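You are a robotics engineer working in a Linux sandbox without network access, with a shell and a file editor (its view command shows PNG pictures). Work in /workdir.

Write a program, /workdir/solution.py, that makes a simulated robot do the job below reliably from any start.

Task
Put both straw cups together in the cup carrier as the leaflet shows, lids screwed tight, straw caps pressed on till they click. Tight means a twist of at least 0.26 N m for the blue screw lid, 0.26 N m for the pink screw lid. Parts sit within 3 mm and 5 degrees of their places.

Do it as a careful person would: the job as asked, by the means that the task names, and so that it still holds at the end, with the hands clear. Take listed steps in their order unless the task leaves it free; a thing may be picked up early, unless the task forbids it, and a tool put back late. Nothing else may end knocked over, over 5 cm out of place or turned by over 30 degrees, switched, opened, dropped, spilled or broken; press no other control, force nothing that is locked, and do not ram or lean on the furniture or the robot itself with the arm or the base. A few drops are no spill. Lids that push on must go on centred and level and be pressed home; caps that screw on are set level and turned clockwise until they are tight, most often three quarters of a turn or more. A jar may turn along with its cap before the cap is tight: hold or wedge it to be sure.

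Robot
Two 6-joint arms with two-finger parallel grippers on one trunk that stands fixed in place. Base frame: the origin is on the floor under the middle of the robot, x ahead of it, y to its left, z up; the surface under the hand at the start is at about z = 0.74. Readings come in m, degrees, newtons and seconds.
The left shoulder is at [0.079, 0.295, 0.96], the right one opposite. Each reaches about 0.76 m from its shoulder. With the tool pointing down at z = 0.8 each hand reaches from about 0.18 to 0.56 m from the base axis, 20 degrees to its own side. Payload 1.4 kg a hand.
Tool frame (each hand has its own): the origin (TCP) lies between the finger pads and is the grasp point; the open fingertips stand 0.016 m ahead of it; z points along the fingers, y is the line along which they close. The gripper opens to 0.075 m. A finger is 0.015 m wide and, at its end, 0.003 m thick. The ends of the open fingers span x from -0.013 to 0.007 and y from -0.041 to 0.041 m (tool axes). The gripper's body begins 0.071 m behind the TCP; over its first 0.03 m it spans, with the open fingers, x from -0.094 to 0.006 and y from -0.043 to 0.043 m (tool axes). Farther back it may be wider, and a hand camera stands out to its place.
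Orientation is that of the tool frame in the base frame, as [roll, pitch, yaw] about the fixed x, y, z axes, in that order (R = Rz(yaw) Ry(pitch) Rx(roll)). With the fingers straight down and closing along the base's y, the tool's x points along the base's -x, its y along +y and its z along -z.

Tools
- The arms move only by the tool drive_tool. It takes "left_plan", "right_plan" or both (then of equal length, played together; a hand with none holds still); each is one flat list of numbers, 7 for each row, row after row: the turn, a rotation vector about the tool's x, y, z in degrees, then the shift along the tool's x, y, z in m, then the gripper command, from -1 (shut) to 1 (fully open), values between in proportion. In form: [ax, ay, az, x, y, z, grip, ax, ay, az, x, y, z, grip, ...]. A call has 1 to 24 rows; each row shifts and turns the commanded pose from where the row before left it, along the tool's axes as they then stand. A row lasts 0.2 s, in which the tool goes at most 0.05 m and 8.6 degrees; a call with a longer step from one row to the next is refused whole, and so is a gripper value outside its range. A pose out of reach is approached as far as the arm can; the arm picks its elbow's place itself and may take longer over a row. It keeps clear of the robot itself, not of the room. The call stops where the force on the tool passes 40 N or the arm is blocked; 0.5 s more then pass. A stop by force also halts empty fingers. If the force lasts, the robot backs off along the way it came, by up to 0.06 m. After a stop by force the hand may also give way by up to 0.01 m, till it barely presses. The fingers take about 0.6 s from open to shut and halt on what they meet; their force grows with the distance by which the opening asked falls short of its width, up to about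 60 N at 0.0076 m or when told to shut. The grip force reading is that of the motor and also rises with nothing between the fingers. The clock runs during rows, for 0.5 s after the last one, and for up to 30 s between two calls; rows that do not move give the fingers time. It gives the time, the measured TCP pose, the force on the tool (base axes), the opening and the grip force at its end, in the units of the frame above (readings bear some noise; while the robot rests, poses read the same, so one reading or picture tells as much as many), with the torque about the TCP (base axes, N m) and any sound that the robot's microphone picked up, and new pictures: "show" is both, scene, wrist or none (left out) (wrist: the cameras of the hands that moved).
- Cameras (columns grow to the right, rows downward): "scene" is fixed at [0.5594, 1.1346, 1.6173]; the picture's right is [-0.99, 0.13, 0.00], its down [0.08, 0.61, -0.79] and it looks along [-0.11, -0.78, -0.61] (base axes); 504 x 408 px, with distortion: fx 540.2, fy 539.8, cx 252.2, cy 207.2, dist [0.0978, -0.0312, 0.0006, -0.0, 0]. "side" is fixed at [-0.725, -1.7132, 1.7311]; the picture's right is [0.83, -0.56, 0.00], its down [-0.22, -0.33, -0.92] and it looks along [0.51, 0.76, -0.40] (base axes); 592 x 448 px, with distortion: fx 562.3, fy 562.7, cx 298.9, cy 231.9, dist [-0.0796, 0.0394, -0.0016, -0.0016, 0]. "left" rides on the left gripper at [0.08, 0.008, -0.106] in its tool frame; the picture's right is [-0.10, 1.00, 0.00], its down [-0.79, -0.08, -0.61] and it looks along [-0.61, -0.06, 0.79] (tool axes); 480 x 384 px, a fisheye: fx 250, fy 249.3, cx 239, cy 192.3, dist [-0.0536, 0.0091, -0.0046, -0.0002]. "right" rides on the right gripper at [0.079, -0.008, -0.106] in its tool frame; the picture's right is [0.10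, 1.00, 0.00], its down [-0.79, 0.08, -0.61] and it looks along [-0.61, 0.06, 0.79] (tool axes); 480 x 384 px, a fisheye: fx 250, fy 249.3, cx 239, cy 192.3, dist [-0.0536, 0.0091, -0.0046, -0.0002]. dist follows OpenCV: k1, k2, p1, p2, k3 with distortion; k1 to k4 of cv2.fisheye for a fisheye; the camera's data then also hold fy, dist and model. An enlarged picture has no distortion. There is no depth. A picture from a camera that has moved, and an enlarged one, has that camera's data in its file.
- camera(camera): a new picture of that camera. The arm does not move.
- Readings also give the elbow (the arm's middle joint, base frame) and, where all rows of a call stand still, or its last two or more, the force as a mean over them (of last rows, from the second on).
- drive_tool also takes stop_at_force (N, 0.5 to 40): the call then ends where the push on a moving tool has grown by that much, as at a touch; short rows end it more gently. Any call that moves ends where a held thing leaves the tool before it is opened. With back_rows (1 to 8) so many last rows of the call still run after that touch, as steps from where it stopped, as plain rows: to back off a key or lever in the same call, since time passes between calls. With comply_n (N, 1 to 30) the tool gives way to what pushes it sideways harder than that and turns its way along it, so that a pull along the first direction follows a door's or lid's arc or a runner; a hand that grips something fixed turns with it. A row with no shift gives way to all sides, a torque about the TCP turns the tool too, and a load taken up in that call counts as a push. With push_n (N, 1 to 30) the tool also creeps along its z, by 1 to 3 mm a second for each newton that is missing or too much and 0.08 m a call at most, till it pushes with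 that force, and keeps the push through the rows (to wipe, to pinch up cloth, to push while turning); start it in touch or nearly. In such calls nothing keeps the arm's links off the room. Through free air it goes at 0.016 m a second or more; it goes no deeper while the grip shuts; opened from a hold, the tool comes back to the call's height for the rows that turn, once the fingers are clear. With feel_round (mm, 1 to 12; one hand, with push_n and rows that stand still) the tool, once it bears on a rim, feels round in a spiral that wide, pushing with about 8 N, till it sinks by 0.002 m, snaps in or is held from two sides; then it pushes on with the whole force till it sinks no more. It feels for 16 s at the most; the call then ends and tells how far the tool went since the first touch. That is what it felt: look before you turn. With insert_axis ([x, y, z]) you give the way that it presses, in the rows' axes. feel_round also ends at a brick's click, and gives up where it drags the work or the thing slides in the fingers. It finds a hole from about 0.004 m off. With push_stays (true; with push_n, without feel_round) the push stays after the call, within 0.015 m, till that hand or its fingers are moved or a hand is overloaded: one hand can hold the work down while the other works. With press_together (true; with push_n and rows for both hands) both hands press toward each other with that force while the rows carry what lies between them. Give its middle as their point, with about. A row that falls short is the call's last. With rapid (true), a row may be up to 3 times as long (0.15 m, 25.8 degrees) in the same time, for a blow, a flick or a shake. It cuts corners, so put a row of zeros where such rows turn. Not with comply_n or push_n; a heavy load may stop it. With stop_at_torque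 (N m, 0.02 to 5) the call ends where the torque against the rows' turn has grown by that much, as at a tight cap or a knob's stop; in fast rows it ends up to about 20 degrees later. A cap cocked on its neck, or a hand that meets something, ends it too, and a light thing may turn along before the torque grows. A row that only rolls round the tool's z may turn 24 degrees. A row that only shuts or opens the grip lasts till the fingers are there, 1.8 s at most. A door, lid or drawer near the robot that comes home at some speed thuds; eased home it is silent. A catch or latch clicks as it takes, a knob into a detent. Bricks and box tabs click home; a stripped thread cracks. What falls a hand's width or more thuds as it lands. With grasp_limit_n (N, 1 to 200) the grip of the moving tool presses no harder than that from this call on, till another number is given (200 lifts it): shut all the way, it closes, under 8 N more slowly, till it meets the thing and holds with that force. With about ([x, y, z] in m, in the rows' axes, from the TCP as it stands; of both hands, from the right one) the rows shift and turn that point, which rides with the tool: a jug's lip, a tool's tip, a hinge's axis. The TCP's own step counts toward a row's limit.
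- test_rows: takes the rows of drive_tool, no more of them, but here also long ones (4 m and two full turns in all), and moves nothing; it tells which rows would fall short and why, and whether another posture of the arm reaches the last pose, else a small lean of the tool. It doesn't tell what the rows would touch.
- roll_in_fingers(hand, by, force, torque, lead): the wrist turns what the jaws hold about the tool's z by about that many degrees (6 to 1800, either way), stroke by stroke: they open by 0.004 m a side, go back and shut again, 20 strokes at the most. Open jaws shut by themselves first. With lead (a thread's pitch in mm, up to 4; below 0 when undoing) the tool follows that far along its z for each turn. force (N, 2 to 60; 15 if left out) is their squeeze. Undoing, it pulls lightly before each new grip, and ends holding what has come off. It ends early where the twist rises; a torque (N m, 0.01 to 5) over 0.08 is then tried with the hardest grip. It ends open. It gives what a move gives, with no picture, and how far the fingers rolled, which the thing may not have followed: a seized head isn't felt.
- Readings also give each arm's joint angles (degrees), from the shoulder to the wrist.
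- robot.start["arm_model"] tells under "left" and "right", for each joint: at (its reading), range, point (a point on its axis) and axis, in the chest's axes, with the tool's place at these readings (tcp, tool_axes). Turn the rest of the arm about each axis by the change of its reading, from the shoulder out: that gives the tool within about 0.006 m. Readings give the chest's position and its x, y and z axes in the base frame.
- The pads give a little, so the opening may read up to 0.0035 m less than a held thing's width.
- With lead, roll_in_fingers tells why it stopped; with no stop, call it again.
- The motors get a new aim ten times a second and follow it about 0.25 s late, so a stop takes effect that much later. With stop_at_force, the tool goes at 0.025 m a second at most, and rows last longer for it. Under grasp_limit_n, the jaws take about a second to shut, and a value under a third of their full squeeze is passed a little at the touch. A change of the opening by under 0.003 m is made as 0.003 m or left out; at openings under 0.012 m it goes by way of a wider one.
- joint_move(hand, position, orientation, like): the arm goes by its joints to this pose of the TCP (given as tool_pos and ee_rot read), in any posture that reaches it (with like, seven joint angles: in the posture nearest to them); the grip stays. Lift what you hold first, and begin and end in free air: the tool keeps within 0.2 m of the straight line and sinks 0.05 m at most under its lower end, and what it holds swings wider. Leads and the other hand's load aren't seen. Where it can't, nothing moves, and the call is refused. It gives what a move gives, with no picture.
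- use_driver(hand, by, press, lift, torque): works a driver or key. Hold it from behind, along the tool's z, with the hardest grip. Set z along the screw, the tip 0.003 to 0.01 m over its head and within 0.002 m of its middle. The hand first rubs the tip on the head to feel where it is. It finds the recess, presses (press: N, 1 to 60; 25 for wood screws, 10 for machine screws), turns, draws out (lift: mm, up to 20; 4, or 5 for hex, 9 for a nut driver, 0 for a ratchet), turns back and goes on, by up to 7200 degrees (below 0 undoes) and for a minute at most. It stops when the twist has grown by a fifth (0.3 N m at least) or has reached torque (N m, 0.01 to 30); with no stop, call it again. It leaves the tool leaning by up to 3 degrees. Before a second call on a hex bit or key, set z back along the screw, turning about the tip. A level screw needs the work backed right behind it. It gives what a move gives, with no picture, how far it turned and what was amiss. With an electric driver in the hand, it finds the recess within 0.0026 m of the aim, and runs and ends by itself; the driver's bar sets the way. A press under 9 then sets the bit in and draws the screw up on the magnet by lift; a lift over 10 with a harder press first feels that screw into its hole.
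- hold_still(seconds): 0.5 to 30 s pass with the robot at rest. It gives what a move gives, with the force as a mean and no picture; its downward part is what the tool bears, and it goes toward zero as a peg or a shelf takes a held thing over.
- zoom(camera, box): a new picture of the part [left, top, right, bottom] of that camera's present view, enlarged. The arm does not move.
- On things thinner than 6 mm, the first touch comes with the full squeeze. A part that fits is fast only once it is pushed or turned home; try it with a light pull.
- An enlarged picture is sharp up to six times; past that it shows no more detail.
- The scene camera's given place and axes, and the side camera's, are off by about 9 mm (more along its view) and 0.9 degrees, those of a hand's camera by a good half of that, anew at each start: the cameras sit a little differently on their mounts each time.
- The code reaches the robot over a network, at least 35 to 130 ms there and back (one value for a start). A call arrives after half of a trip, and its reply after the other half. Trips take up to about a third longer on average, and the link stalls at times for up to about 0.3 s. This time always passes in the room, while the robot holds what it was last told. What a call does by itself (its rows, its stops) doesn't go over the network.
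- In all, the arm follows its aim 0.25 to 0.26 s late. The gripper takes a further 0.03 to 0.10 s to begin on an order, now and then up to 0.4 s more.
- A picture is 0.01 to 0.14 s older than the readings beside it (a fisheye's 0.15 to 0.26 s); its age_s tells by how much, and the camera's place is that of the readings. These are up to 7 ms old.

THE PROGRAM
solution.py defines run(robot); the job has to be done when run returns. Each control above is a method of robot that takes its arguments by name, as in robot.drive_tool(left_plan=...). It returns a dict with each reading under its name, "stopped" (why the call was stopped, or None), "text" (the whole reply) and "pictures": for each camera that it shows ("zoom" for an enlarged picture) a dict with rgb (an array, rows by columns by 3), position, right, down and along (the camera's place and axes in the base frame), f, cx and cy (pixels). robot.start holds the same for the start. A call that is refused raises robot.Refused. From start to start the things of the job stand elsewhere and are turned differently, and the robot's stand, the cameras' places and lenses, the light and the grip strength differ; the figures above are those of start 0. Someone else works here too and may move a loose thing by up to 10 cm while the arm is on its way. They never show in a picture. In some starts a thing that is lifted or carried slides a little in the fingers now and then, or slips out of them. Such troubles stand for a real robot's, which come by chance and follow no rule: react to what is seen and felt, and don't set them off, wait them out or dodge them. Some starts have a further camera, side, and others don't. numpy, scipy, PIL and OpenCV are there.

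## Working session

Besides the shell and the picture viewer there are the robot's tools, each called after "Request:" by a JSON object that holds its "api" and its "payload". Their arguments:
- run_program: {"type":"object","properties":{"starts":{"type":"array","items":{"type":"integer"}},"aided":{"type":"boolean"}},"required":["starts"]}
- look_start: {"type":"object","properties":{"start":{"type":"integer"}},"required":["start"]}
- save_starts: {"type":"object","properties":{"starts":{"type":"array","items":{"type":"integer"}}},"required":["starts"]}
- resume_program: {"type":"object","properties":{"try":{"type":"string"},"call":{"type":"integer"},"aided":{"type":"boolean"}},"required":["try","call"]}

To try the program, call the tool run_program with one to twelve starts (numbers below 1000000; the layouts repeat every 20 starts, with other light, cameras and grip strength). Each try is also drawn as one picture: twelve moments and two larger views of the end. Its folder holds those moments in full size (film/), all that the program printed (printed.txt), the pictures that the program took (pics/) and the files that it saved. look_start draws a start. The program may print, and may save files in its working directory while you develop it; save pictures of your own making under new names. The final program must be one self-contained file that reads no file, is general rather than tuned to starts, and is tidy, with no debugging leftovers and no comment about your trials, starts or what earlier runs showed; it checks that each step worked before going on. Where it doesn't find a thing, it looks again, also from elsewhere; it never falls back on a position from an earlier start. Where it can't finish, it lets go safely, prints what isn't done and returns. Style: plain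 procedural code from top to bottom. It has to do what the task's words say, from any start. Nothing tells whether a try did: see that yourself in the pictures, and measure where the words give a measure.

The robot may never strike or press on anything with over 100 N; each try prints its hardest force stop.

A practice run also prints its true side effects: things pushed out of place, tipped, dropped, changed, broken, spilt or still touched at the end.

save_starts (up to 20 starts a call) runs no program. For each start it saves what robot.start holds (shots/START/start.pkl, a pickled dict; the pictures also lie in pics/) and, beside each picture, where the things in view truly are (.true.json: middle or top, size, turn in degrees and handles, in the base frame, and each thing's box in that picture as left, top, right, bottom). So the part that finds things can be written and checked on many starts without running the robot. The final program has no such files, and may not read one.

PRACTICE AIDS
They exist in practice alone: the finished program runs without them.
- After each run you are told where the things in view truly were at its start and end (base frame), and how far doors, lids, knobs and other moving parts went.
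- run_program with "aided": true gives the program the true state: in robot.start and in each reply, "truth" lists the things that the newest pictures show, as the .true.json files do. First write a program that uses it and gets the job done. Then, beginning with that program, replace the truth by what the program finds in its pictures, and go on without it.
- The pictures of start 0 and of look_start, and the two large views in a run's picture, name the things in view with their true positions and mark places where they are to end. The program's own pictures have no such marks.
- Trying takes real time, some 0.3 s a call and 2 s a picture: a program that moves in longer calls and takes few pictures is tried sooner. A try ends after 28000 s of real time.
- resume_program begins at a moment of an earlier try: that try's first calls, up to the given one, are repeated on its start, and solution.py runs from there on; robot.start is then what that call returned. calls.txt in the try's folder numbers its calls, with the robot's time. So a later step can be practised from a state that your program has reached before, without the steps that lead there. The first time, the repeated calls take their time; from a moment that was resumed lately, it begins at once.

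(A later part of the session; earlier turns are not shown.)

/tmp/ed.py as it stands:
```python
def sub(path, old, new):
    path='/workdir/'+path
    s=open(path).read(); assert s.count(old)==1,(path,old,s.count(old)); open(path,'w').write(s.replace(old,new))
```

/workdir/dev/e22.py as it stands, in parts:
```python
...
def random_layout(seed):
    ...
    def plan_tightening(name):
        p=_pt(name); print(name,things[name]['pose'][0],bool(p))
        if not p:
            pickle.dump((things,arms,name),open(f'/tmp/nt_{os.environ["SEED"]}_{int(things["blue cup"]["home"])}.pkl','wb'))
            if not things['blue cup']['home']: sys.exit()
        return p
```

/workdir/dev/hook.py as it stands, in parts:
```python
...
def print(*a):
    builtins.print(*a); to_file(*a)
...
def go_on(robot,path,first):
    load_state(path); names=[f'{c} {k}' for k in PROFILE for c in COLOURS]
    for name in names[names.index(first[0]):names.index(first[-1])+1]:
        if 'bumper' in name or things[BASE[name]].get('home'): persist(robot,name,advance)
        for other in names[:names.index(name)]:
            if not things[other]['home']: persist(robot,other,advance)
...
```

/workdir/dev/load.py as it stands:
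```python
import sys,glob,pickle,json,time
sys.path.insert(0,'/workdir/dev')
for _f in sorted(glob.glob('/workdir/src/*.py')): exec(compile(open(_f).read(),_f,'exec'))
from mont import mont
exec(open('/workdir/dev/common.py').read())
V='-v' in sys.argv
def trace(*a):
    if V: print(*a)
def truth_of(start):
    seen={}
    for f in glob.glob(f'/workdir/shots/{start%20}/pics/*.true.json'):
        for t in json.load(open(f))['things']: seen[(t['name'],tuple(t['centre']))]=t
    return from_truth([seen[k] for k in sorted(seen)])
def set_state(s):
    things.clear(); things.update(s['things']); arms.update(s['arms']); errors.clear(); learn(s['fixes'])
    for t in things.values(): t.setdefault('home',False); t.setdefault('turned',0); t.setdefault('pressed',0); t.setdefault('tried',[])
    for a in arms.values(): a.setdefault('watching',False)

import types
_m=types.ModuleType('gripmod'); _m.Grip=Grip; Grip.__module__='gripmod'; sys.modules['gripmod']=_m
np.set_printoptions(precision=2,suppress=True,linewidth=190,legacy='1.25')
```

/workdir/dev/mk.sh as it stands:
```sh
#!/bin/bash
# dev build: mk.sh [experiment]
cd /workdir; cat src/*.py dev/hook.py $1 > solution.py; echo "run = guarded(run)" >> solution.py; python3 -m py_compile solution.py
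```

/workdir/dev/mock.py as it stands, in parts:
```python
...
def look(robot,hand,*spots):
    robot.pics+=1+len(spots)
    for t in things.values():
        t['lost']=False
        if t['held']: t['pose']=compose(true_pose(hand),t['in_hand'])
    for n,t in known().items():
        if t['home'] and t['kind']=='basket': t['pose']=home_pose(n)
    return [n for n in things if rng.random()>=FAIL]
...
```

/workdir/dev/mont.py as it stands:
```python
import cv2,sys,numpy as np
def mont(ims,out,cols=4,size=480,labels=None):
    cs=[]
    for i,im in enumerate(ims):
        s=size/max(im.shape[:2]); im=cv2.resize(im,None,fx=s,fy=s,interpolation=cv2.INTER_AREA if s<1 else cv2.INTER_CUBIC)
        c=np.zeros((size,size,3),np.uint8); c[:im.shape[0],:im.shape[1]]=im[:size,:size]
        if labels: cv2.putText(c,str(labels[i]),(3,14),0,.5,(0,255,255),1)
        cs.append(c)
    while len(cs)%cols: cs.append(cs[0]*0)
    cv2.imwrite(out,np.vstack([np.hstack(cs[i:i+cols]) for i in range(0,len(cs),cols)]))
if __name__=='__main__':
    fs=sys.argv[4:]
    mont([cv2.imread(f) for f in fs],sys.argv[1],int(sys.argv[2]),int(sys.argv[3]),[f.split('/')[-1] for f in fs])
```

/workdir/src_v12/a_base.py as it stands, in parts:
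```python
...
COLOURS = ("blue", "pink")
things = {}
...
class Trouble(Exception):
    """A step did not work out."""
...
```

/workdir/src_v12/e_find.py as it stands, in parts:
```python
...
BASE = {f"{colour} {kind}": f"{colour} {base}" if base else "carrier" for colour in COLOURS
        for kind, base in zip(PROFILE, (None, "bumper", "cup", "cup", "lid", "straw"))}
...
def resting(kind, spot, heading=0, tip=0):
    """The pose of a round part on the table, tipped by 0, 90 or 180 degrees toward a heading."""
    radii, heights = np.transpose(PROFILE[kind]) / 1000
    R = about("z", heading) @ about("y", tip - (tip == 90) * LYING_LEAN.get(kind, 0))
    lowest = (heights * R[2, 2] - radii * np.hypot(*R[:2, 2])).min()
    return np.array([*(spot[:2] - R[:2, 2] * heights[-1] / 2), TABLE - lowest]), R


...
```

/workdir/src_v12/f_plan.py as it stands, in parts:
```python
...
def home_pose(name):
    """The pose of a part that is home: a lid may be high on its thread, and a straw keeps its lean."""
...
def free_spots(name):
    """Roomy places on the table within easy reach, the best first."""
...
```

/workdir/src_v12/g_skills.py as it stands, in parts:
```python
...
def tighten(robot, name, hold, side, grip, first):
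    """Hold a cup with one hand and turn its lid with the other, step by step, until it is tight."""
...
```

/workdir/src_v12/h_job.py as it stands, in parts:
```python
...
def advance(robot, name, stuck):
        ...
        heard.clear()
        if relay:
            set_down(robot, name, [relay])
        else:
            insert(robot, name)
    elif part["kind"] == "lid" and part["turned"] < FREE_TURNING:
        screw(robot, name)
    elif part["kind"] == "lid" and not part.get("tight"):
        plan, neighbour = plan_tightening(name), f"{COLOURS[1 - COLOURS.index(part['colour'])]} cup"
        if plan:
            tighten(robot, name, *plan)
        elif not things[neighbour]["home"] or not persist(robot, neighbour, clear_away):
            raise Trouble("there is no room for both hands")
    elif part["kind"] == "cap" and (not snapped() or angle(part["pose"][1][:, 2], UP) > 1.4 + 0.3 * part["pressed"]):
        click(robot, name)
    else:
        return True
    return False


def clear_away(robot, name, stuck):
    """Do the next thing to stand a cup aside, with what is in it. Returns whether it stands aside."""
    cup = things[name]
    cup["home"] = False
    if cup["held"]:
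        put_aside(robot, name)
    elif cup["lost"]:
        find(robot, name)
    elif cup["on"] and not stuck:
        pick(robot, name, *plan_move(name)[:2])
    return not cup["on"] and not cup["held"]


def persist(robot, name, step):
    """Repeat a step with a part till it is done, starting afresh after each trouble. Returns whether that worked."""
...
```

View /workdir/v/s.jpg

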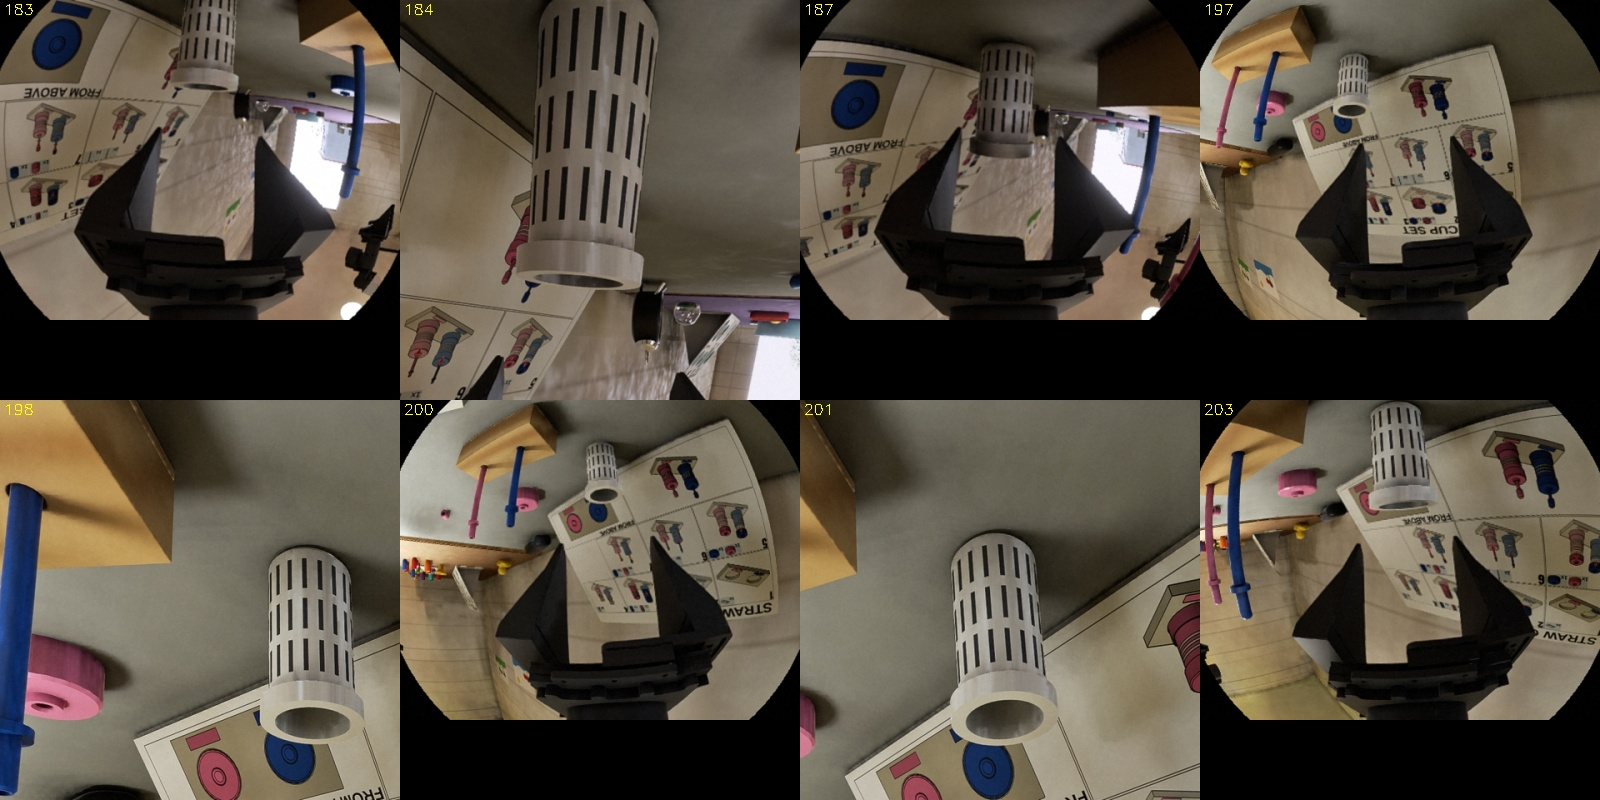

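```bash
cd /workdir; export OMP_NUM_THREADS=1 OPENBLAS_NUM_THREADS=1; python3 - <<'EOF'
exec(open('/tmp/ed.py').read())
sub('src/h_job.py','''        plan, neighbour = plan_tightening(name), f"{COLOURS[1 - COLOURS.index(part['colour'])]} cup"
        if plan:
            tighten(robot, name, *plan)
        elif not things[neighbour]["home"] or not persist(robot, neighbour, clear_away):
            raise Trouble("there is no room for both hands")
''','''        plan = plan_tightening(name)
        if plan:
            tighten(robot, name, *plan)
        else:
            make_room(robot, name)
''')
sub('src/h_job.py','''def clear_away(robot, name, stuck):
''','''def make_room(robot, name):
    """Where both hands can't get at a lid, stand the other cup aside; if that is not enough, its own cup too."""
    cups = [other for other, thing in things.items() if thing["kind"] == "cup" and thing["home"]]
    if not cups or not persist(robot, min(cups, key=lambda cup: cup == BASE[name]), clear_away):
        raise Trouble("there is no room for both hands")


def clear_away(robot, name, stuck):
''')
EOF
for s in 53 60; do SEED=$s python3 dev/mock.py 0 -x dev/e22.py 2>&1 | tail -14 | tr '\n' ';' | cut -c1-500; echo; done; grep -E "STATE (blue|pink) lid|tightening" runs/038_start92/trace.txt runs/038_start86/trace.txt | cut -c1-90
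```

```text
pink cup True 472s 293 151;pink lid: there is no room for both hands;pink lid: there is no room for both hands;pink lid: there is no room for both hands;pink lid: there is no room for both hands;pink lid: there is no room for both hands;pink lid: there is no room for both hands;pink lid False 480s 299 151;blue cup True 505s 317 166;pink cup True 528s 335 181;blue straw True 560s 356 204;blue cap True 648s 406 234;Not done: pink lid, pink straw, pink cap;T 655 elbow (45, 'pink basket') cpu 62;

pink cup True 628s 400 160;pink lid: there is no room for both hands;pink lid: there is no room for both hands;pink lid: there is no room for both hands;pink lid: there is no room for both hands;pink lid: there is no room for both hands;pink lid: there is no room for both hands;pink lid False 635s 406 160;blue cup True 658s 423 175;pink cup True 681s 440 190;blue straw True 711s 459 213;blue cap True 799s 508 243;Not done: pink lid, pink straw, pink cap;T 806 elbow (42, 'blue lid') cpu 51;

runs/038_start92/trace.txt:[256 290s] STATE blue lid False
runs/038_start92/trace.txt:[289 353s] STATE blue lid False
runs/038_start92/trace.txt:[289 353s] tightening (0.018143231895816812, 0.02, Grip(hand='l
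runs/038_start92/trace.txt:[320 402s] STATE blue lid False
runs/038_start92/trace.txt:[320 402s] STATE blue lid True
runs/038_start92/trace.txt:[347 432s] STATE pink lid False
runs/038_start92/trace.txt:[378 494s] STATE pink lid False
runs/038_start92/trace.txt:[378 494s] tightening (0.018952263604865377, 0.02, Grip(hand='r
runs/038_start92/trace.txt:[411 538s] STATE pink lid False
runs/038_start92/trace.txt:[411 538s] STATE pink lid True
runs/038_start86/trace.txt:[245 297s] STATE blue lid False
runs/038_start86/trace.txt:[280 369s] STATE blue lid False
runs/038_start86/trace.txt:[280 369s] tightening (0.018751066727984315, 0.02, Grip(hand='l
runs/038_start86/trace.txt:[311 417s] STATE blue lid False
runs/038_start86/trace.txt:[311 417s] STATE blue lid True
runs/038_start86/trace.txt:[342 454s] STATE pink lid False
runs/038_start86/trace.txt:[377 521s] STATE pink lid False
runs/038_start86/trace.txt:[377 521s] tightening (0.01910707179178937, 0.02, Grip(hand='ri
runs/038_start86/trace.txt:[403 563s] STATE pink lid False
runs/038_start86/trace.txt:[403 563s] STATE pink lid True
```

```bash
cd /workdir; export OMP_NUM_THREADS=1 OPENBLAS_NUM_THREADS=1; sed -i "s/            if not things\['blue cup'\]\['home'\]: sys.exit()/            if not things['pink cup']['home']: sys.exit()/" dev/e22.py; for s in 53 60; do SEED=$s python3 dev/mock.py 0 -x dev/e22.py -p 2>&1 | grep -v " True [0-9]*s" | cut -c1-200; done
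```

```text
leaflet [0.74 0.04] -89
stand [0.54 0.03] 56
carrier [0.41 0.16] -52
blue lid [0.38 0.2  0.83] True
pink lid [0.44 0.12 0.83] False
pink lid [0.44 0.12 0.83] False
pink lid [0.44 0.12 0.82] False
leaflet [ 0.66 -0.17] -91
stand [ 0.58 -0.12] 80
carrier [0.56 0.07] -85
blue lid [0.56 0.12 0.83] True
pink lid [0.57 0.02 0.83] False
pink lid [0.57 0.02 0.83] False
pink lid [0.57 0.02 0.82] False
```

```bash
cd /workdir; cat src/d_look.py
```

```text
# ---------------------------------------------------------------- keeping the map up to date
# Each thing has a pose with a covariance ("doubt") and may rest "on" another, be "held" by a
# hand or be "lost". A held part's pose in the hand is as uncertain as it is "loose". A part that
# is "home" has only its play, in millimetres; a straw can also sway about the hole in its lid.
# One camera can't tell how far off a slender part is, so both hands look at those.

PLAY = {"bumper": 0.55, "cup": 0.25, "basket": 0.9, "lid": 0.2, "straw": 0.6, "cap": 0.3}
STRAW_PIVOT = 0.079


def doubt_of(turn, shift, axes=np.eye(3)):
    """A covariance from spreads in degrees about, and millimetres along, some axes."""
    spread = np.kron(np.eye(2), axes) * np.r_[np.radians(turn), np.array(shift) / 1000]
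    return spread @ spread.T


def upright(thing):
    return thing["pose"][1][2, 2] > 0.7


def freedom(thing, shift, turn=0.3):
    """The covariance of a thing that may have slid by so many millimetres on what bears it."""
    kind = thing["kind"]
    lean = 0.8 if kind == "straw" and thing["on"] == "stand" else 0
    if kind in PROFILE and upright(thing):
        turn = 0
    return doubt_of([lean, lean, turn], [shift, shift, 0.1])


def stack_under(name):
    """The names of a thing and of all that bears it."""
    return [name] + stack_under(things[name]["on"]) if name else []


def lost(name):
    return any(things[other]["lost"] for other in stack_under(name))


def carried(name):
    return any(things[other]["held"] for other in stack_under(name))


def known(hand=""):
    """The things whose place is known; of carried ones, only that in this hand."""
    return {name: thing for name, thing in things.items() if not lost(name) and (thing["held"] == hand or not carried(name))}


def put(name, pose):
    """Give a thing a new pose; what it bears goes along."""
    change = compose(pose, inverse(things[name]["pose"]))
    if things[name]["kind"] in PROFILE:
        change = pose[0] - things[name]["pose"][0], np.eye(3)
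    for other, thing in things.items():
        if name in stack_under(other)[1:]:
            thing["pose"] = compose(change, thing["pose"])
    things[name]["pose"] = pose


def jostled(name, shift=1.5):
    """Allow for a push on all that stands together with a thing."""
    for other, thing in things.items():
        if stack_under(other)[-1] == stack_under(name)[-1]:
            sway = 1.5 * shift * (thing["kind"] == "straw" and thing["home"] and other in stack_under(name))
            thing["doubt"] = thing["doubt"] + freedom(thing, shift, shift) + doubt_of([sway, sway, 0], [0] * 3)


def told_mount(hand, picture):
    """Where on the hand a picture's own data put the camera; this holds steady while the arm rests."""
    camera = picture["position"], np.transpose([picture[axis] for axis in ("right", "down", "along")])
    return compose(inverse(tool_at(hand, arms[hand]["q"])), camera)


def take_view(robot, hand, spots=()):
    """The hand camera's picture once the arm is at rest, with enlargements of spots given as (point, radius)."""
    arm = arms[hand]
    for _ in range(3):
        pictures = [robot.camera(camera=hand)["pictures"][hand]]
        drift = twist_between(arm["told"], told_mount(hand, pictures[0]))
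        if np.linalg.norm(drift[:2]) < np.radians(0.35) and np.linalg.norm(drift[3:]) < 0.0017:
            break
        send(robot, {hand: []})
    camera = compose(true_pose(hand), arm["mount"])
    height, width = pictures[0]["rgb"].shape[:2]
    for point, radius in spots:
        u, v = pixels(pictures[0], camera, point)[0]
        half = np.clip(pictures[0]["f"] * radius / np.linalg.norm(point - camera[0]), 40, 110)
        box = [int(np.clip(value, 0, limit)) for value, limit in
               ((u - half, width), (v - half, height), (u + half, width), (v + half, height))]
        if min(box[2] - box[0], box[3] - box[1]) > 45:
            pictures.append(robot.zoom(camera=hand, box=box)["pictures"]["zoom"])
    return view_of(hand, pictures)


def view_of(hand, pictures):
    arm, other = arms[hand], other_hand(hand)
    body, fingers = arm_spheres(other, joints_for(other, true_pose(other)), arms[other]["gap"])
    spheres = np.vstack([body + [0, 0, 0, 0.004], fingers + [0, 0, 0, 0.0015]])
    read = tool_at(hand, arm["q"])
    return dict(hand=hand, posture=posture(hand, arm["q"]), read=read, gap=arm["gap"], raw=pictures,
                other=spheres[np.linalg.norm(spheres[:, :3] - read[0], axis=1) < 0.3])


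def made_ready(views):
    """Prepare the views' pictures and set their tool poses as expected. Returns those poses' covariance."""
    twists, doubt = errors_at([view["posture"] for view in views])
    for view, twist in zip(views, twists):
        if "pictures" not in view:
            view["pictures"] = [prepare(picture, view["hand"], view["gap"]) for picture in view["raw"]]
        view["mount"] = arms[view["hand"]]["mount"]
        view["tool"] = view["expected"] = twisted(view["read"], twist)
    return doubt + np.kron(np.eye(len(views)), doubt_of([0.25] * 3, [1.2] * 3))


def fixes_from(views, doubt, after):
    """What a fit, with these covariances before and after, tells of each arm's error."""
    fixes = []
    for i, view in enumerate(views):
        own = np.s_[6 * i:6 * i + 6, 6 * i:6 * i + 6]
        information = np.linalg.inv(after[own]) - np.linalg.inv(doubt[own])
        surprise = np.linalg.solve(doubt[own], twist_between(view["expected"], view["tool"]))
        fixes.append(dict(view["posture"], information=information,
                          evidence=information @ twist_between(view["read"], view["tool"]) + surprise))
    return fixes


def trial_item(views, name, slide=0, turn=0):
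    """A copy of a thing to be fitted; a held one may have slid or turned between the fingers."""
    item, view, both = dict(things[name], name=name), views[0], len(views) > 1
    kind = item["kind"]
    if item["home"] and not item["held"]:
        doubt = freedom(item, PLAY[kind]) + doubt_of([0] * 3, UP * (kind == "lid"))
        if kind == "straw":
            doubt[:2, :2] = item["doubt"][:2, :2] + np.radians(0.6 if both else 0.1) ** 2 * np.eye(2)
        return dict(item, tied=True, doubt=doubt, pivot=STRAW_PIVOT * (kind == "straw"))
    if not item["held"]:
        return dict(item, doubt=item["doubt"] + freedom(item, 0.3, 0.1))
    (p, R), turned, loose = item["in_hand"], about("y", turn), max(item["loose"], 0.5 * both)
    item["pose"] = compose(view["tool"], (PINCH * UP + turned @ (p - slide * R[:, 2] - PINCH * UP), turned @ R))
    axis, jaws = item["pose"][1][:, 2], view["tool"][1][:, 1]
    blind = unit(pivot_of(item) - compose(view["tool"], view["mount"])[0]) * (kind in SLENDER and not both)
    across = block_diag(np.eye(3) - np.outer(axis, axis), np.eye(3) - np.outer(blind, blind))
    turns, shifts = ([0.15, 0.5 * both, 0.15], [0.6, 0.08, 0.6]) if kind == "cap" else ([0.4, 1.5, 0.4], [0.6, 0.3, 0.6])
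    item["doubt"] = loose ** 2 * across @ doubt_of(turns, shifts, view["tool"][1]) @ across
    if kind == "bumper":
        item["squeeze"] = np.eye(3) - np.outer(jaws, jaws) * max(0, 1 - view["gap"] / WIDTH["bumper"])
    return item


def find_in_hand(view, name):
    """Try several ways in which a held part may have slipped, and keep the one that fits best."""
    doubt, best, others = made_ready([view]), None, list(known().values())
    slips = [(slide, 0) for slide in (0, 0.005, 0.011, -0.005)]
    slips += [(0, turn) for turn in (5, -5, 13, -13, 25, -25) if things[name]["kind"] != "cap"]
    for slide, turn in slips:
        item = trial_item([view], name, slide, turn)
        fit([dict(view)], doubt, [item], 7, others)
        if best is None or merit(item) > merit(best) + 0.08:
            best = item
        if support(best) > 0.75:
            break
    trace("   in hand", name, round(support(best), 2), best["shown"], slide, turn)
    if support(best) > 0.3:
        things[name]["in_hand"] = compose(inverse(view["tool"]), best["pose"])


def find_nearby(view, name, others):
    """Seek a thing a little way from where it was. Returns whether it is there."""
    thing = things[name]
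    item = dict(thing, doubt=thing["doubt"] + freedom(thing, 6, 3))
    fit([dict(view, expected=view["tool"])], doubt_of([0.1] * 3, [0.5] * 3), [item], 16, others)
    if support(item) < 0.5 or item["shown"][0] < 20 or np.linalg.norm(middle(item) - middle(thing)) > 0.02:
        return False
    put(name, item["pose"])
    jostled(name, 2)
    return True


def best_fit(views, names, blockers, widths):
    """Fit things to views, seeking ever more widely. Returns the best fit's views, items and covariances."""
    fits = []
    for widest in widths:
        doubt = made_ready(views)
        trials, items = [dict(view) for view in views], [trial_item(views, name) for name in names]
        after = fit(trials, doubt, items, widest, blockers)
        fits.append((0.95 ** len(fits) * sum(item["fitting"].sum() for item in items), trials, items, doubt, after))
    return max(fits, key=lambda option: option[0])[1:]


def mostly_amiss(items):
    amiss = [support(item) < 0.3 for item in items if item["shown"].sum() >= 24 and not item["held"] and not item["on"]]
    return sum(amiss) >= max(2, len(amiss) / 2)


def take_in(views, final):
    """Correct the map and the arms' errors from views, and mark as lost what is clearly not where it was.

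    What the first view's hand holds is fitted too. Returns the names of the things that are seen; or, unless the views
    are final, None if they don't agree with the map as a whole.
    """
    present, held = known(views[0]["hand"]), held_by(views[0]["hand"])
    blockers = [present.pop("leaflet")] if "leaflet" in present else []
    names = sorted(present, key=lambda name: len(stack_under(name)))
    for name in names:
        if things[name]["home"] and not things[name]["held"]:
            things[name]["pose"] = home_pose(name)
    if held and things[held]["loose"] > 1:
        find_in_hand(views[0], held)
    missing, seen, trusted = {}, [], True
    for _ in range(3):
        names = [name for name in names if not set(stack_under(name)) & set(missing)]
        if not names:
            return seen
        views, items, doubt, after = best_fit(views, names, blockers, (7, 12, 16, 22) if final else (7, 12))
        trusted &= not mostly_amiss(items)
        if not trusted and not final:
            return None
        poor = [item for item in items if item["shown"].sum() >= 24 and support(item) < 0.3 and not item.get("tied")]
        for item in poor:
            others = blockers + [other for other in items if other is not item]
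            if item["held"] or not find_nearby(views[item["shown"].argmax()], item["name"], others):
                missing[item["name"]] = item
        if not poor:
            break
    trace("   missing", {name: (item["shown"], round(support(item), 2)) for name, item in missing.items()}) if missing else 0
    if trusted:
        learn(fixes_from(views, doubt, after))
    for i, item in enumerate(items, len(views)):
        name, shown = item["name"], item["shown"].sum() >= 10 and support(item) >= 0.3
        seen += [name] * bool(shown)
        if shown and item["held"]:
            things[name].update(pose=item["pose"], in_hand=compose(inverse(views[0]["tool"]), item["pose"]), loose=0.05)
        elif shown or "carrier" in stack_under(name) and (item.get("tied") or not item["on"]):
            put(name, item["pose"])
            things[name]["doubt"] = after[6 * i:6 * i + 6, 6 * i:6 * i + 6]
    for name, item in missing.items():
        if seen and item["shown"].sum() >= 40 and support(item) < 0.17 and not item["on"] and not item["held"]:
            things[name]["lost"] = True
    return seen


def observe(robot, hands, spots):
    """Take views into the map, anew after a pause if they don't agree with it. Returns them and the things seen."""
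    for final in (False, False, True):
        views = [take_view(robot, hand, spots) for hand in hands]
        seen = take_in(views, final)
        if seen is not None:
            return views, seen
        send(robot, {hand: [] for hand in hands}, 5)


def look(robot, hand, *spots):
    """Look with a hand, and with the other if that is watching. Returns the names of the things seen."""
    return observe(robot, [hand] + [other_hand(hand)] * arms[other_hand(hand)]["watching"], spots)[1]
```

```bash
cd /workdir; export OMP_NUM_THREADS=1 OPENBLAS_NUM_THREADS=1; sed -i "s/        if t\['home'\] and t\['kind'\]=='basket': t\['pose'\]=home_pose(n)/        if t['home'] and t['kind'] in('basket','lid') and not t['held']: t['pose']=home_pose(n)/" dev/mock.py; cat > dev/t96.py <<'EOF'
exec(open('/workdir/dev/load.py').read())
import os; os.environ['SEED']='1'
r=pickle.load(open('/workdir/shots/0/start.pkl','rb')); T={}
exec(open('/workdir/dev/e22.py').read())
def sync():
    for n in BASE:
        if things[n]['home']: things[n]['pose']=home_pose(n)
n=0
for seed in range(int(sys.argv[1]),int(sys.argv[2])):
    random_layout(seed); things.update(T)
    for name in [f'{c} {k}' for k in ('bumper','cup','basket','lid') for c in COLOURS]:
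        things[name].update(on=BASE[name],home=True,turned=600); sync()
        if 'lid' in name:
            n+=1
            if not plan_tightening(name):
                out=[]
                for cup in sorted(['blue cup','pink cup'],key=lambda c:c==BASE[name]):
                    spot=free_spots(cup)[0]; things[cup].update(on=None,home=False,pose=resting('cup',spot)); sync()
                    out.append((spot,bool(plan_tightening(name))))
                    things[cup].update(on=BASE[cup],home=True); sync()
                print(seed,name,things[name]['pose'][0][:2],out,flush=True)
print(n)
EOF
(timeout 570 python3 dev/t96.py 0 150 > /tmp/a1.txt 2>&1 & timeout 570 python3 dev/t96.py 150 300 > /tmp/a2.txt 2>&1; wait); cat /tmp/a1.txt /tmp/a2.txt | sed 's/array//g'
```

```text
37 blue lid [ 0.5  -0.07] [(([0.37, 0.05]), True), (([0.37, 0.05]), True)]
53 pink lid [0.44 0.12] [(([ 0.37, -0.05]), True), (([ 0.37, -0.05]), True)]
60 pink lid [0.57 0.02] [(([0.4 , 0.03]), True), (([0.4, 0. ]), True)]
112 blue lid [0.52 0.08] [(([0.37, 0.  ]), True), (([0.37, 0.  ]), True)]
300
255 blue lid [ 0.56 -0.08] [(([ 0.4 , -0.02]), True), (([0.4, 0. ]), True)]
259 blue lid [ 0.55 -0.06] [(([0.37, 0.  ]), True), (([0.37, 0.  ]), True)]
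295 pink lid [0.54 0.01] [(([0.37, 0.  ]), True), (([0.37, 0.  ]), True)]
297 blue lid [0.54 0.06] [(([0.37, 0.  ]), True), (([0.37, 0.  ]), True)]
300
```

```bash
cd /workdir; export OMP_NUM_THREADS=1 OPENBLAS_NUM_THREADS=1; for s in 53 60; do (SEED=$s python3 dev/mock.py 0 -x dev/e22.py 2>&1 | tail -2 | tr '\n' ';'; echo) & done; wait; cat > dev/e23.py <<'EOF'
_pt=plan_tightening
def plan_tightening(name):
    return () if things[BASE[name]]['home'] else _pt(name)
def run(robot):
    go_on(robot,'/workdir/runs/038_start92/state_378.pkl',['pink lid'])
    persist(robot,'pink lid',advance)
EOF
dev/mk.sh dev/e23.py; sed -n 377,379p runs/038_start92/calls.txt
```

```text
Both cups are together.;T 947 elbow (42, 'blue lid') cpu 42;
Both cups are together.;T 878 elbow (45, 'pink basket') cpu 47;
377 494.3 s camera
378 494.4 s zoom
379 499.8 s drive_tool
```

Request:
{"api": "resume_program", "payload": {"try": "038_start92", "call": 378, "aided": true}}

```text
start 92: the program crashed; ended at 2403 s after 1081 calls; force stops 0; side effects: none; picture: runs/041_start92/film.png
truly, at the start (base frame, m): cup carrier middle [0.345, -0.158, 0.748], turned -85.0 degrees; blue bumper middle [0.28, 0.054, 0.756], turned 9.0 degrees; blue cup middle [0.603, 0.061, 0.787], turned -41.0 degrees; fruit basket middle [0.492, 0.267, 0.779], turned 10.0 degrees; blue straw middle [0.488, -0.1, 0.81], turned 20.0 degrees; pink bumper middle [0.537, -0.251, 0.756], turned -8.0 degrees; pink cup middle [0.473, -0.352, 0.787], turned 23.0 degrees; fruit basket middle [0.623, -0.46, 0.779], turned -6.0 degrees; pink straw middle [0.508, -0.157, 0.81], turned 20.0 degrees; blue screw lid middle [0.402, 0.07, 0.755], turned -45.0 degrees; blue straw cap middle [0.49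, -0.023, 0.749], turned -78.0 degrees; pink screw lid middle [0.383, -0.351, 0.755], turned 175.0 degrees; pink straw cap middle [0.643, -0.27, 0.749], turned -89.0 degrees; straw stand middle [0.498, -0.129, 0.76], turned -70.0 degrees
truly, at the end (base frame, m): cup carrier middle [0.345, -0.159, 0.748], turned -85.0 degrees; blue bumper middle [0.344, -0.107, 0.761], turned -38.0 degrees; blue cup middle [0.343, -0.106, 0.796], turned 164.0 degrees; fruit basket middle [0.343, -0.107, 0.812], turned -172.0 degrees; blue straw middle [0.488, -0.1, 0.81], turned 20.0 degrees; pink bumper middle [0.353, -0.211, 0.761], turned -9.0 degrees; pink cup middle [0.353, -0.212, 0.796], turned -72.0 degrees; fruit basket middle [0.354, -0.212, 0.812], turned -90.0 degrees; pink straw middle [0.508, -0.157, 0.81], turned 20.0 degrees; blue screw lid middle [0.343, -0.106, 0.846], turned 75.0 degrees; blue straw cap middle [0.49, -0.023, 0.749], turned -78.0 degrees; pink screw lid middle [0.353, -0.212, 0.846], turned -15.0 degrees; pink straw cap middle [0.643, -0.27, 0.749], turned -89.0 degrees; straw stand middle [0.498, -0.129, 0.76], turned -70.0 degrees; leaflet middle [0.778, -0.11, 0.873], turned -86.0 degrees
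ue cup: it is not where it was
blue cup: the blue cup is nowhere to be seen
blue cup: the blue cup is nowhere to be seen
blue cup: the blue cup is nowhere to be seen
blue cup: the blue cup is nowhere to be seen
blue cup: the blue cup is nowhere to be seen
pink lid: there is no room for both hands
pink lid: the blue cup is nowhere to be seen
pink lid: the blue cup is nowhere to be seen
pink lid: the blue cup is nowhere to be seen
pink cup: it is not where it was
pink cup: the pink cup is nowhere to be seen
pink cup: the pink cup is nowhere to be seen
pink cup: the pink cup is nowhere to be seen
pink cup: the pink cup is nowhere to be seen
pink cup: the pink cup is nowhere to be seen
pink lid: there is no room for both hands
pink lid: the pink cup is nowhere to be seen
blue cup: the pink cup is nowhere to be seen
Traceback (most recent call last):
  File "solution.py", line 2445, in run
    try: f(robot)
         ~^^^^^^^
  File "solution.py", line 2468, in run
    go_on(robot,'/workdir/runs/038_start92/state_378.pkl',['pink lid'])
    ~~~~~^^^^^^^^^^^^^^^^^^^^^^^^^^^^^^^^^^^^^^^^^^^^^^^^^^^^^^^^^^^^^^
  File "solution.py", line 2454, in go_on
    if not things[other]['home']: persist(robot,other,advance)
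                                  ~~~~~~~^^^^^^^^^^^^^^^^^^^^^
  File "solution.py", line 2349, in persist
    done, troubles = step(robot, name, troubles >= 3), 0
                     ~~~~^^^^^^^^^^^^^^^^^^^^^^^^^^^^
  File "solution.py", line 2297, in advance
    find(robot, other)
    ~~~~^^^^^^^^^^^^^^
  File "solution.py", line 1571, in find
    (view,), _ = observe(robot, [hand], [(spot, EXTENT[thing["kind"]] + 0.025)])
                 ~~~~~~~^^^^^^^^^^^^^^^^^^^^^^^^^^^^^^^^^^^^^^^^^^^^^^^^^^^^^^^^
  File "solution.py", line 1251, in observe
    views = [take_view(robot, hand, spots) for hand in hands]
             ~~~~~~~~~^^^^^^^^^^^^^^^^^^^^
  File "solution.py", line 1084, in take_view
    pictures = [robot.camera(camera=hand)["pictures"][hand]]
                ~~~~~~~~~~~~^^^^^^^^^^^^^
  File "solution.py", line 2422, in call
    if DEV['t']>DEV['limit'] or DEV['troubles']>DEV['most']: raise RuntimeError('dev limit')
                                                             ^^^^^^^^^^^^^^^^^^^^^^^^^^^^^^^
RuntimeError: dev limit
```

```bash
cd /workdir; head -40 runs/041_start92/trace.txt | cut -c1-250; grep -n "pink cup: it is not" -B8 -A3 runs/041_start92/trace.txt | cut -c1-250
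```

```text
[378 0s] settled? pink lid [ 0.11 -0.08  0.24] 0.0 0.0
[378 0s] plan blue cup 28.3 Grip(hand='right', height=0.066, tilt=-10, skew=0, short=0) 45 None
[381 505s]   look r innov [-0.1 -0.6  0.1 -0.1 -0.1 -0.5] carrier:299/1.0 stand:57/1.0 bcap:31/1.0 pcap:30/0.3 bbumper:94/0.7 pbumper:55/0.3 pstraw:60/0.9 blid:194/0.9 plid:81/0.8 
blue cup: it is not where it was
[386 511s]   look r innov [-0.2  0.3  0.3 -1.8  0.6 -0.1] carrier:417/0.9 stand:122/0.8 bcap:30/1.0 pcap:31/0.4 bbumper:238/0.3 pbumper:110/0.5 pstraw:54/0.8 pcup:72/0.9 plid:92/0.7 LOST ['blue cup']
[386 511s]    cand blue cup None [ 0.32 -0.11  0.83] [-0. -0. -1.] 0.37 [96]
[389 517s]   look r innov [ 0.1  0.   0.  -0.2 -0.2  0.9] carrier:242/0.9 stand:98/0.9 bcap:42/1.0 bbumper:143/0.3 bstraw:79/1.0 pbumper:23/0.5 pstraw:24/1.0 LOST ['blue cup']
[389 517s]    cand blue cup blue bumper [ 0.35 -0.11  0.78] [-0.18  0.05  0.98] 0.32 [113]
[392 522s]   look r innov [-0.3  0.2 -0.4 -2.4  1.8  0.6] carrier:11/1.0 stand:141/0.7 bcap:60/0.9 pcap:28/0.6 bstraw:83/1.0 pstraw:79/0.9 LOST ['blue cup']
[392 522s]    cand blue cup
[395 527s]   look r innov [-0.4 -0.4  0.1  0.5  1.5  0.2] carrier:357/0.9 stand:39/0.9 pcap:29/0.8 bbumper:109/0.2 pbumper:98/0.5 pstraw:20/0.9 pcup:52/0.9 plid:60/0.8 LOST ['blue cup']
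[395 527s]    cand blue cup blue bumper [ 0.34 -0.12  0.77] [-0.02  0.15  0.99] 0.41 [104]
[398 532s]   look r innov [-0.1 -0.1 -0.4  0.5 -1.1 -0.9] carrier:366/0.9 stand:163/0.9 bcap:60/0.9 pcap:30/0.5 bbumper:224/0.3 pbumper:100/0.5 pstraw:92/0.9 pcup:95/0.9 plid:107/0.9 LOST ['blue cup']
[398 532s]    cand blue cup blue bumper [ 0.35 -0.1   0.78] [-0.18 -0.11  0.98] 0.34 [255]
[401 539s]   look r innov [ 0.   0.3  0.3 -1.8  1.2  0.8] carrier:71/0.9 stand:124/0.8 bcap:33/0.9 pcap:42/0.9 bbumper:49/0.3 bstraw:78/1.0 pbumper:43/0.7 pstraw:31/0.8 plid:72/0.8 LOST ['blue cup']
[401 539s]    cand blue cup None [ 0.34 -0.09  0.77] [ 0.31  0.95 -0.  ] 0.34 [36]
[404 544s]   look r innov [-0.1  0.2 -0.2  1.2  0.2 -0. ] carrier:233/0.8 stand:133/0.7 bcap:48/0.9 pcap:30/0.5 bbumper:228/0.3 bstraw:80/0.9 pbumper:26/0.5 pstraw:80/0.9 plid:21/0.9 LOST ['blue cup']
[404 544s]    cand blue cup blue bumper [ 0.34 -0.11  0.78] [-0.05  0.02  1.  ] 0.39 [323]
[407 551s]   look r innov [-0.1 -0.2 -0.  -0.5 -0.  -1.5] stand:40/0.9 bcap:32/1.0 pcap:13/0.4 bstraw:166/0.8 pstraw:70/0.9 LOST ['blue cup']
[407 551s]    cand blue cup None [ 0.54 -0.11  0.83] [ 0. -0. -1.] 0.26 [91]
[410 556s]   look r innov [ 0.1  0.1  0.4  0.2 -0.7 -1. ] stand:188/0.9 bcap:61/1.0 pcap:30/0.7 bstraw:192/0.9 pstraw:192/0.9 LOST ['blue cup']
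[410 556s]    cand blue cup
[414 564s]   look l innov [ 0.1 -0.  -0.   1.7  1.2  0.9] carrier:162/0.9 stand:99/0.8 bcap:35/1.0 pcap:32/0.8 bbumper:108/0.4 bstraw:83/1.0 pbumper:26/0.0 pstraw:82/0.9 LOST ['blue cup']
[414 564s]    cand blue cup blue bumper [ 0.34 -0.11  0.77] [0.07 0.03 1.  ] 0.29 [38]
[418 571s]   look r innov [-0.1  0.3 -0.5 -0.4 -1.6 -0.2] stand:59/0.8 bcap:10/0.8 pcap:84/0.7 bstraw:79/1.0 pstraw:79/0.9 LOST ['blue cup']
[418 571s]    cand blue cup None [ 0.49 -0.04  0.83] [-0.  0. -1.] 0.33 [27]
[421 576s]   look r innov [-0.1 -0.2  0.5 -1.5 -1.  -0. ] stand:170/0.7 bcap:84/0.9 pcap:20/0.6 bstraw:151/1.0 pstraw:88/0.9 LOST ['blue cup']
[421 576s]    cand blue cup None [ 0.56 -0.17  0.83] [-0. -0. -1.] 0.41 [73]
[424 580s]   look r innov [ 0.3  0.2  0.2 -1.   1.7 -0.5] stand:123/0.9 pcap:64/0.5 bstraw:190/0.8 pstraw:192/0.8 LOST ['blue cup']
[424 580s]    cand blue cup
[428 588s]   look l innov [-0.   0.2  0.1 -0.8 -0.1  0.2] carrier:26/1.0 stand:103/1.0 bcap:35/1.0 pcap:38/0.9 bstraw:83/1.0 pstraw:61/0.4 LOST ['blue cup']
[428 588s]    cand blue cup
[432 594s]   look r innov [ 0.2  0.1  0.2  0.3  1.3 -0.9] pcap:40/0.9 LOST ['blue cup']
[432 594s]    cand blue cup
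[435 597s]   look r innov [ 0.3  0.   0.2 -0.2  1.3  0.3] pcap:37/0.9 LOST ['blue cup']
[435 597s]    cand blue cup
[439 603s]   look l innov [-0.   0.1 -0.3 -0.6 -1.4 -0.3] pcap:34/0.8 LOST ['blue cup']
[439 603s]    cand blue cup
[443 610s]   look r innov [ 0.2  0.3 -0.  -1.4  0.1 -0.7] pcap:36/0.7 LOST ['blue cup']
[443 610s]    cand blue cup
350-[967 1521s]    cand blue cup blue bumper [ 0.34 -0.11  0.79] [0.04 0.03 1.  ] 0.45 [224]
351-[970 1526s]   look r innov [-0.5  0.2  0.3 -0.1  2.1 -1.2] carrier:366/0.8 stand:146/0.8 bbumper:240/0.3 bstraw:80/1.0 pbumper:69/0.7 pstraw:77/1.0 plid:30/0.8 LOST ['blue cup', 'blue cap']
352-[970 1526s]    cand blue cup blue bumper [ 0.35 -0.1   0.79] [-0.05 -0.16  0.99] 0.49 [260]
353-[973 1532s]   look r innov [ 0.1 -0.1  0.2 -1.  -0.   0.3] carrier:32/1.0 stand:63/0.9 bbumper:23/0.6 bstraw:142/0.8 bcup:17/0.2 blid:27/0.0 LOST ['blue cap']
354-[973 1532s]    cand blue cap None [ 0.5  -0.03  0.75] [-0.2   0.98 -0.  ] 0.67 [92]
355-[973 1532s] settled? pink lid [0. 0. 0.] 0.0 0.0
356-[973 1532s] plan pink cup 28.2 Grip(hand='right', height=0.066, tilt=-10, skew=0, short=0) 15 None
357-[976 1543s]   look r innov [ 0.2 -0.5  0.   1.2  1.7 -0.1] carrier:302/0.9 stand:41/1.0 bbumper:36/0.7 pbumper:92/0.6 bcup:43/0.5 blid:62/0.0 plid:201/0.8 
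358:pink cup: it is not where it was
359-[981 1549s]   look r innov [-0.   0.4  0.1 -0.3  1.6  0.1] carrier:446/0.9 stand:96/0.9 bcap:31/1.0 pcap:32/0.8 bbumper:99/0.5 pbumper:238/0.2 pstraw:79/1.0 bcup:124/0.4 blid:84/0.0 LOST ['pink cup']
360-[981 1549s]    cand pink cup None [ 0.54 -0.13  0.74] [-0.  0.  1.] 0.29 [36]
361-[984 1555s]   look r innov [-0.1  0.1 -0.2  0.6 -2.4  0.9] stand:194/0.9 bcap:32/1.0 pcap:30/1.0 bstraw:192/0.9 pstraw:193/0.9 blid:20/0.1 LOST ['pink cup']
```

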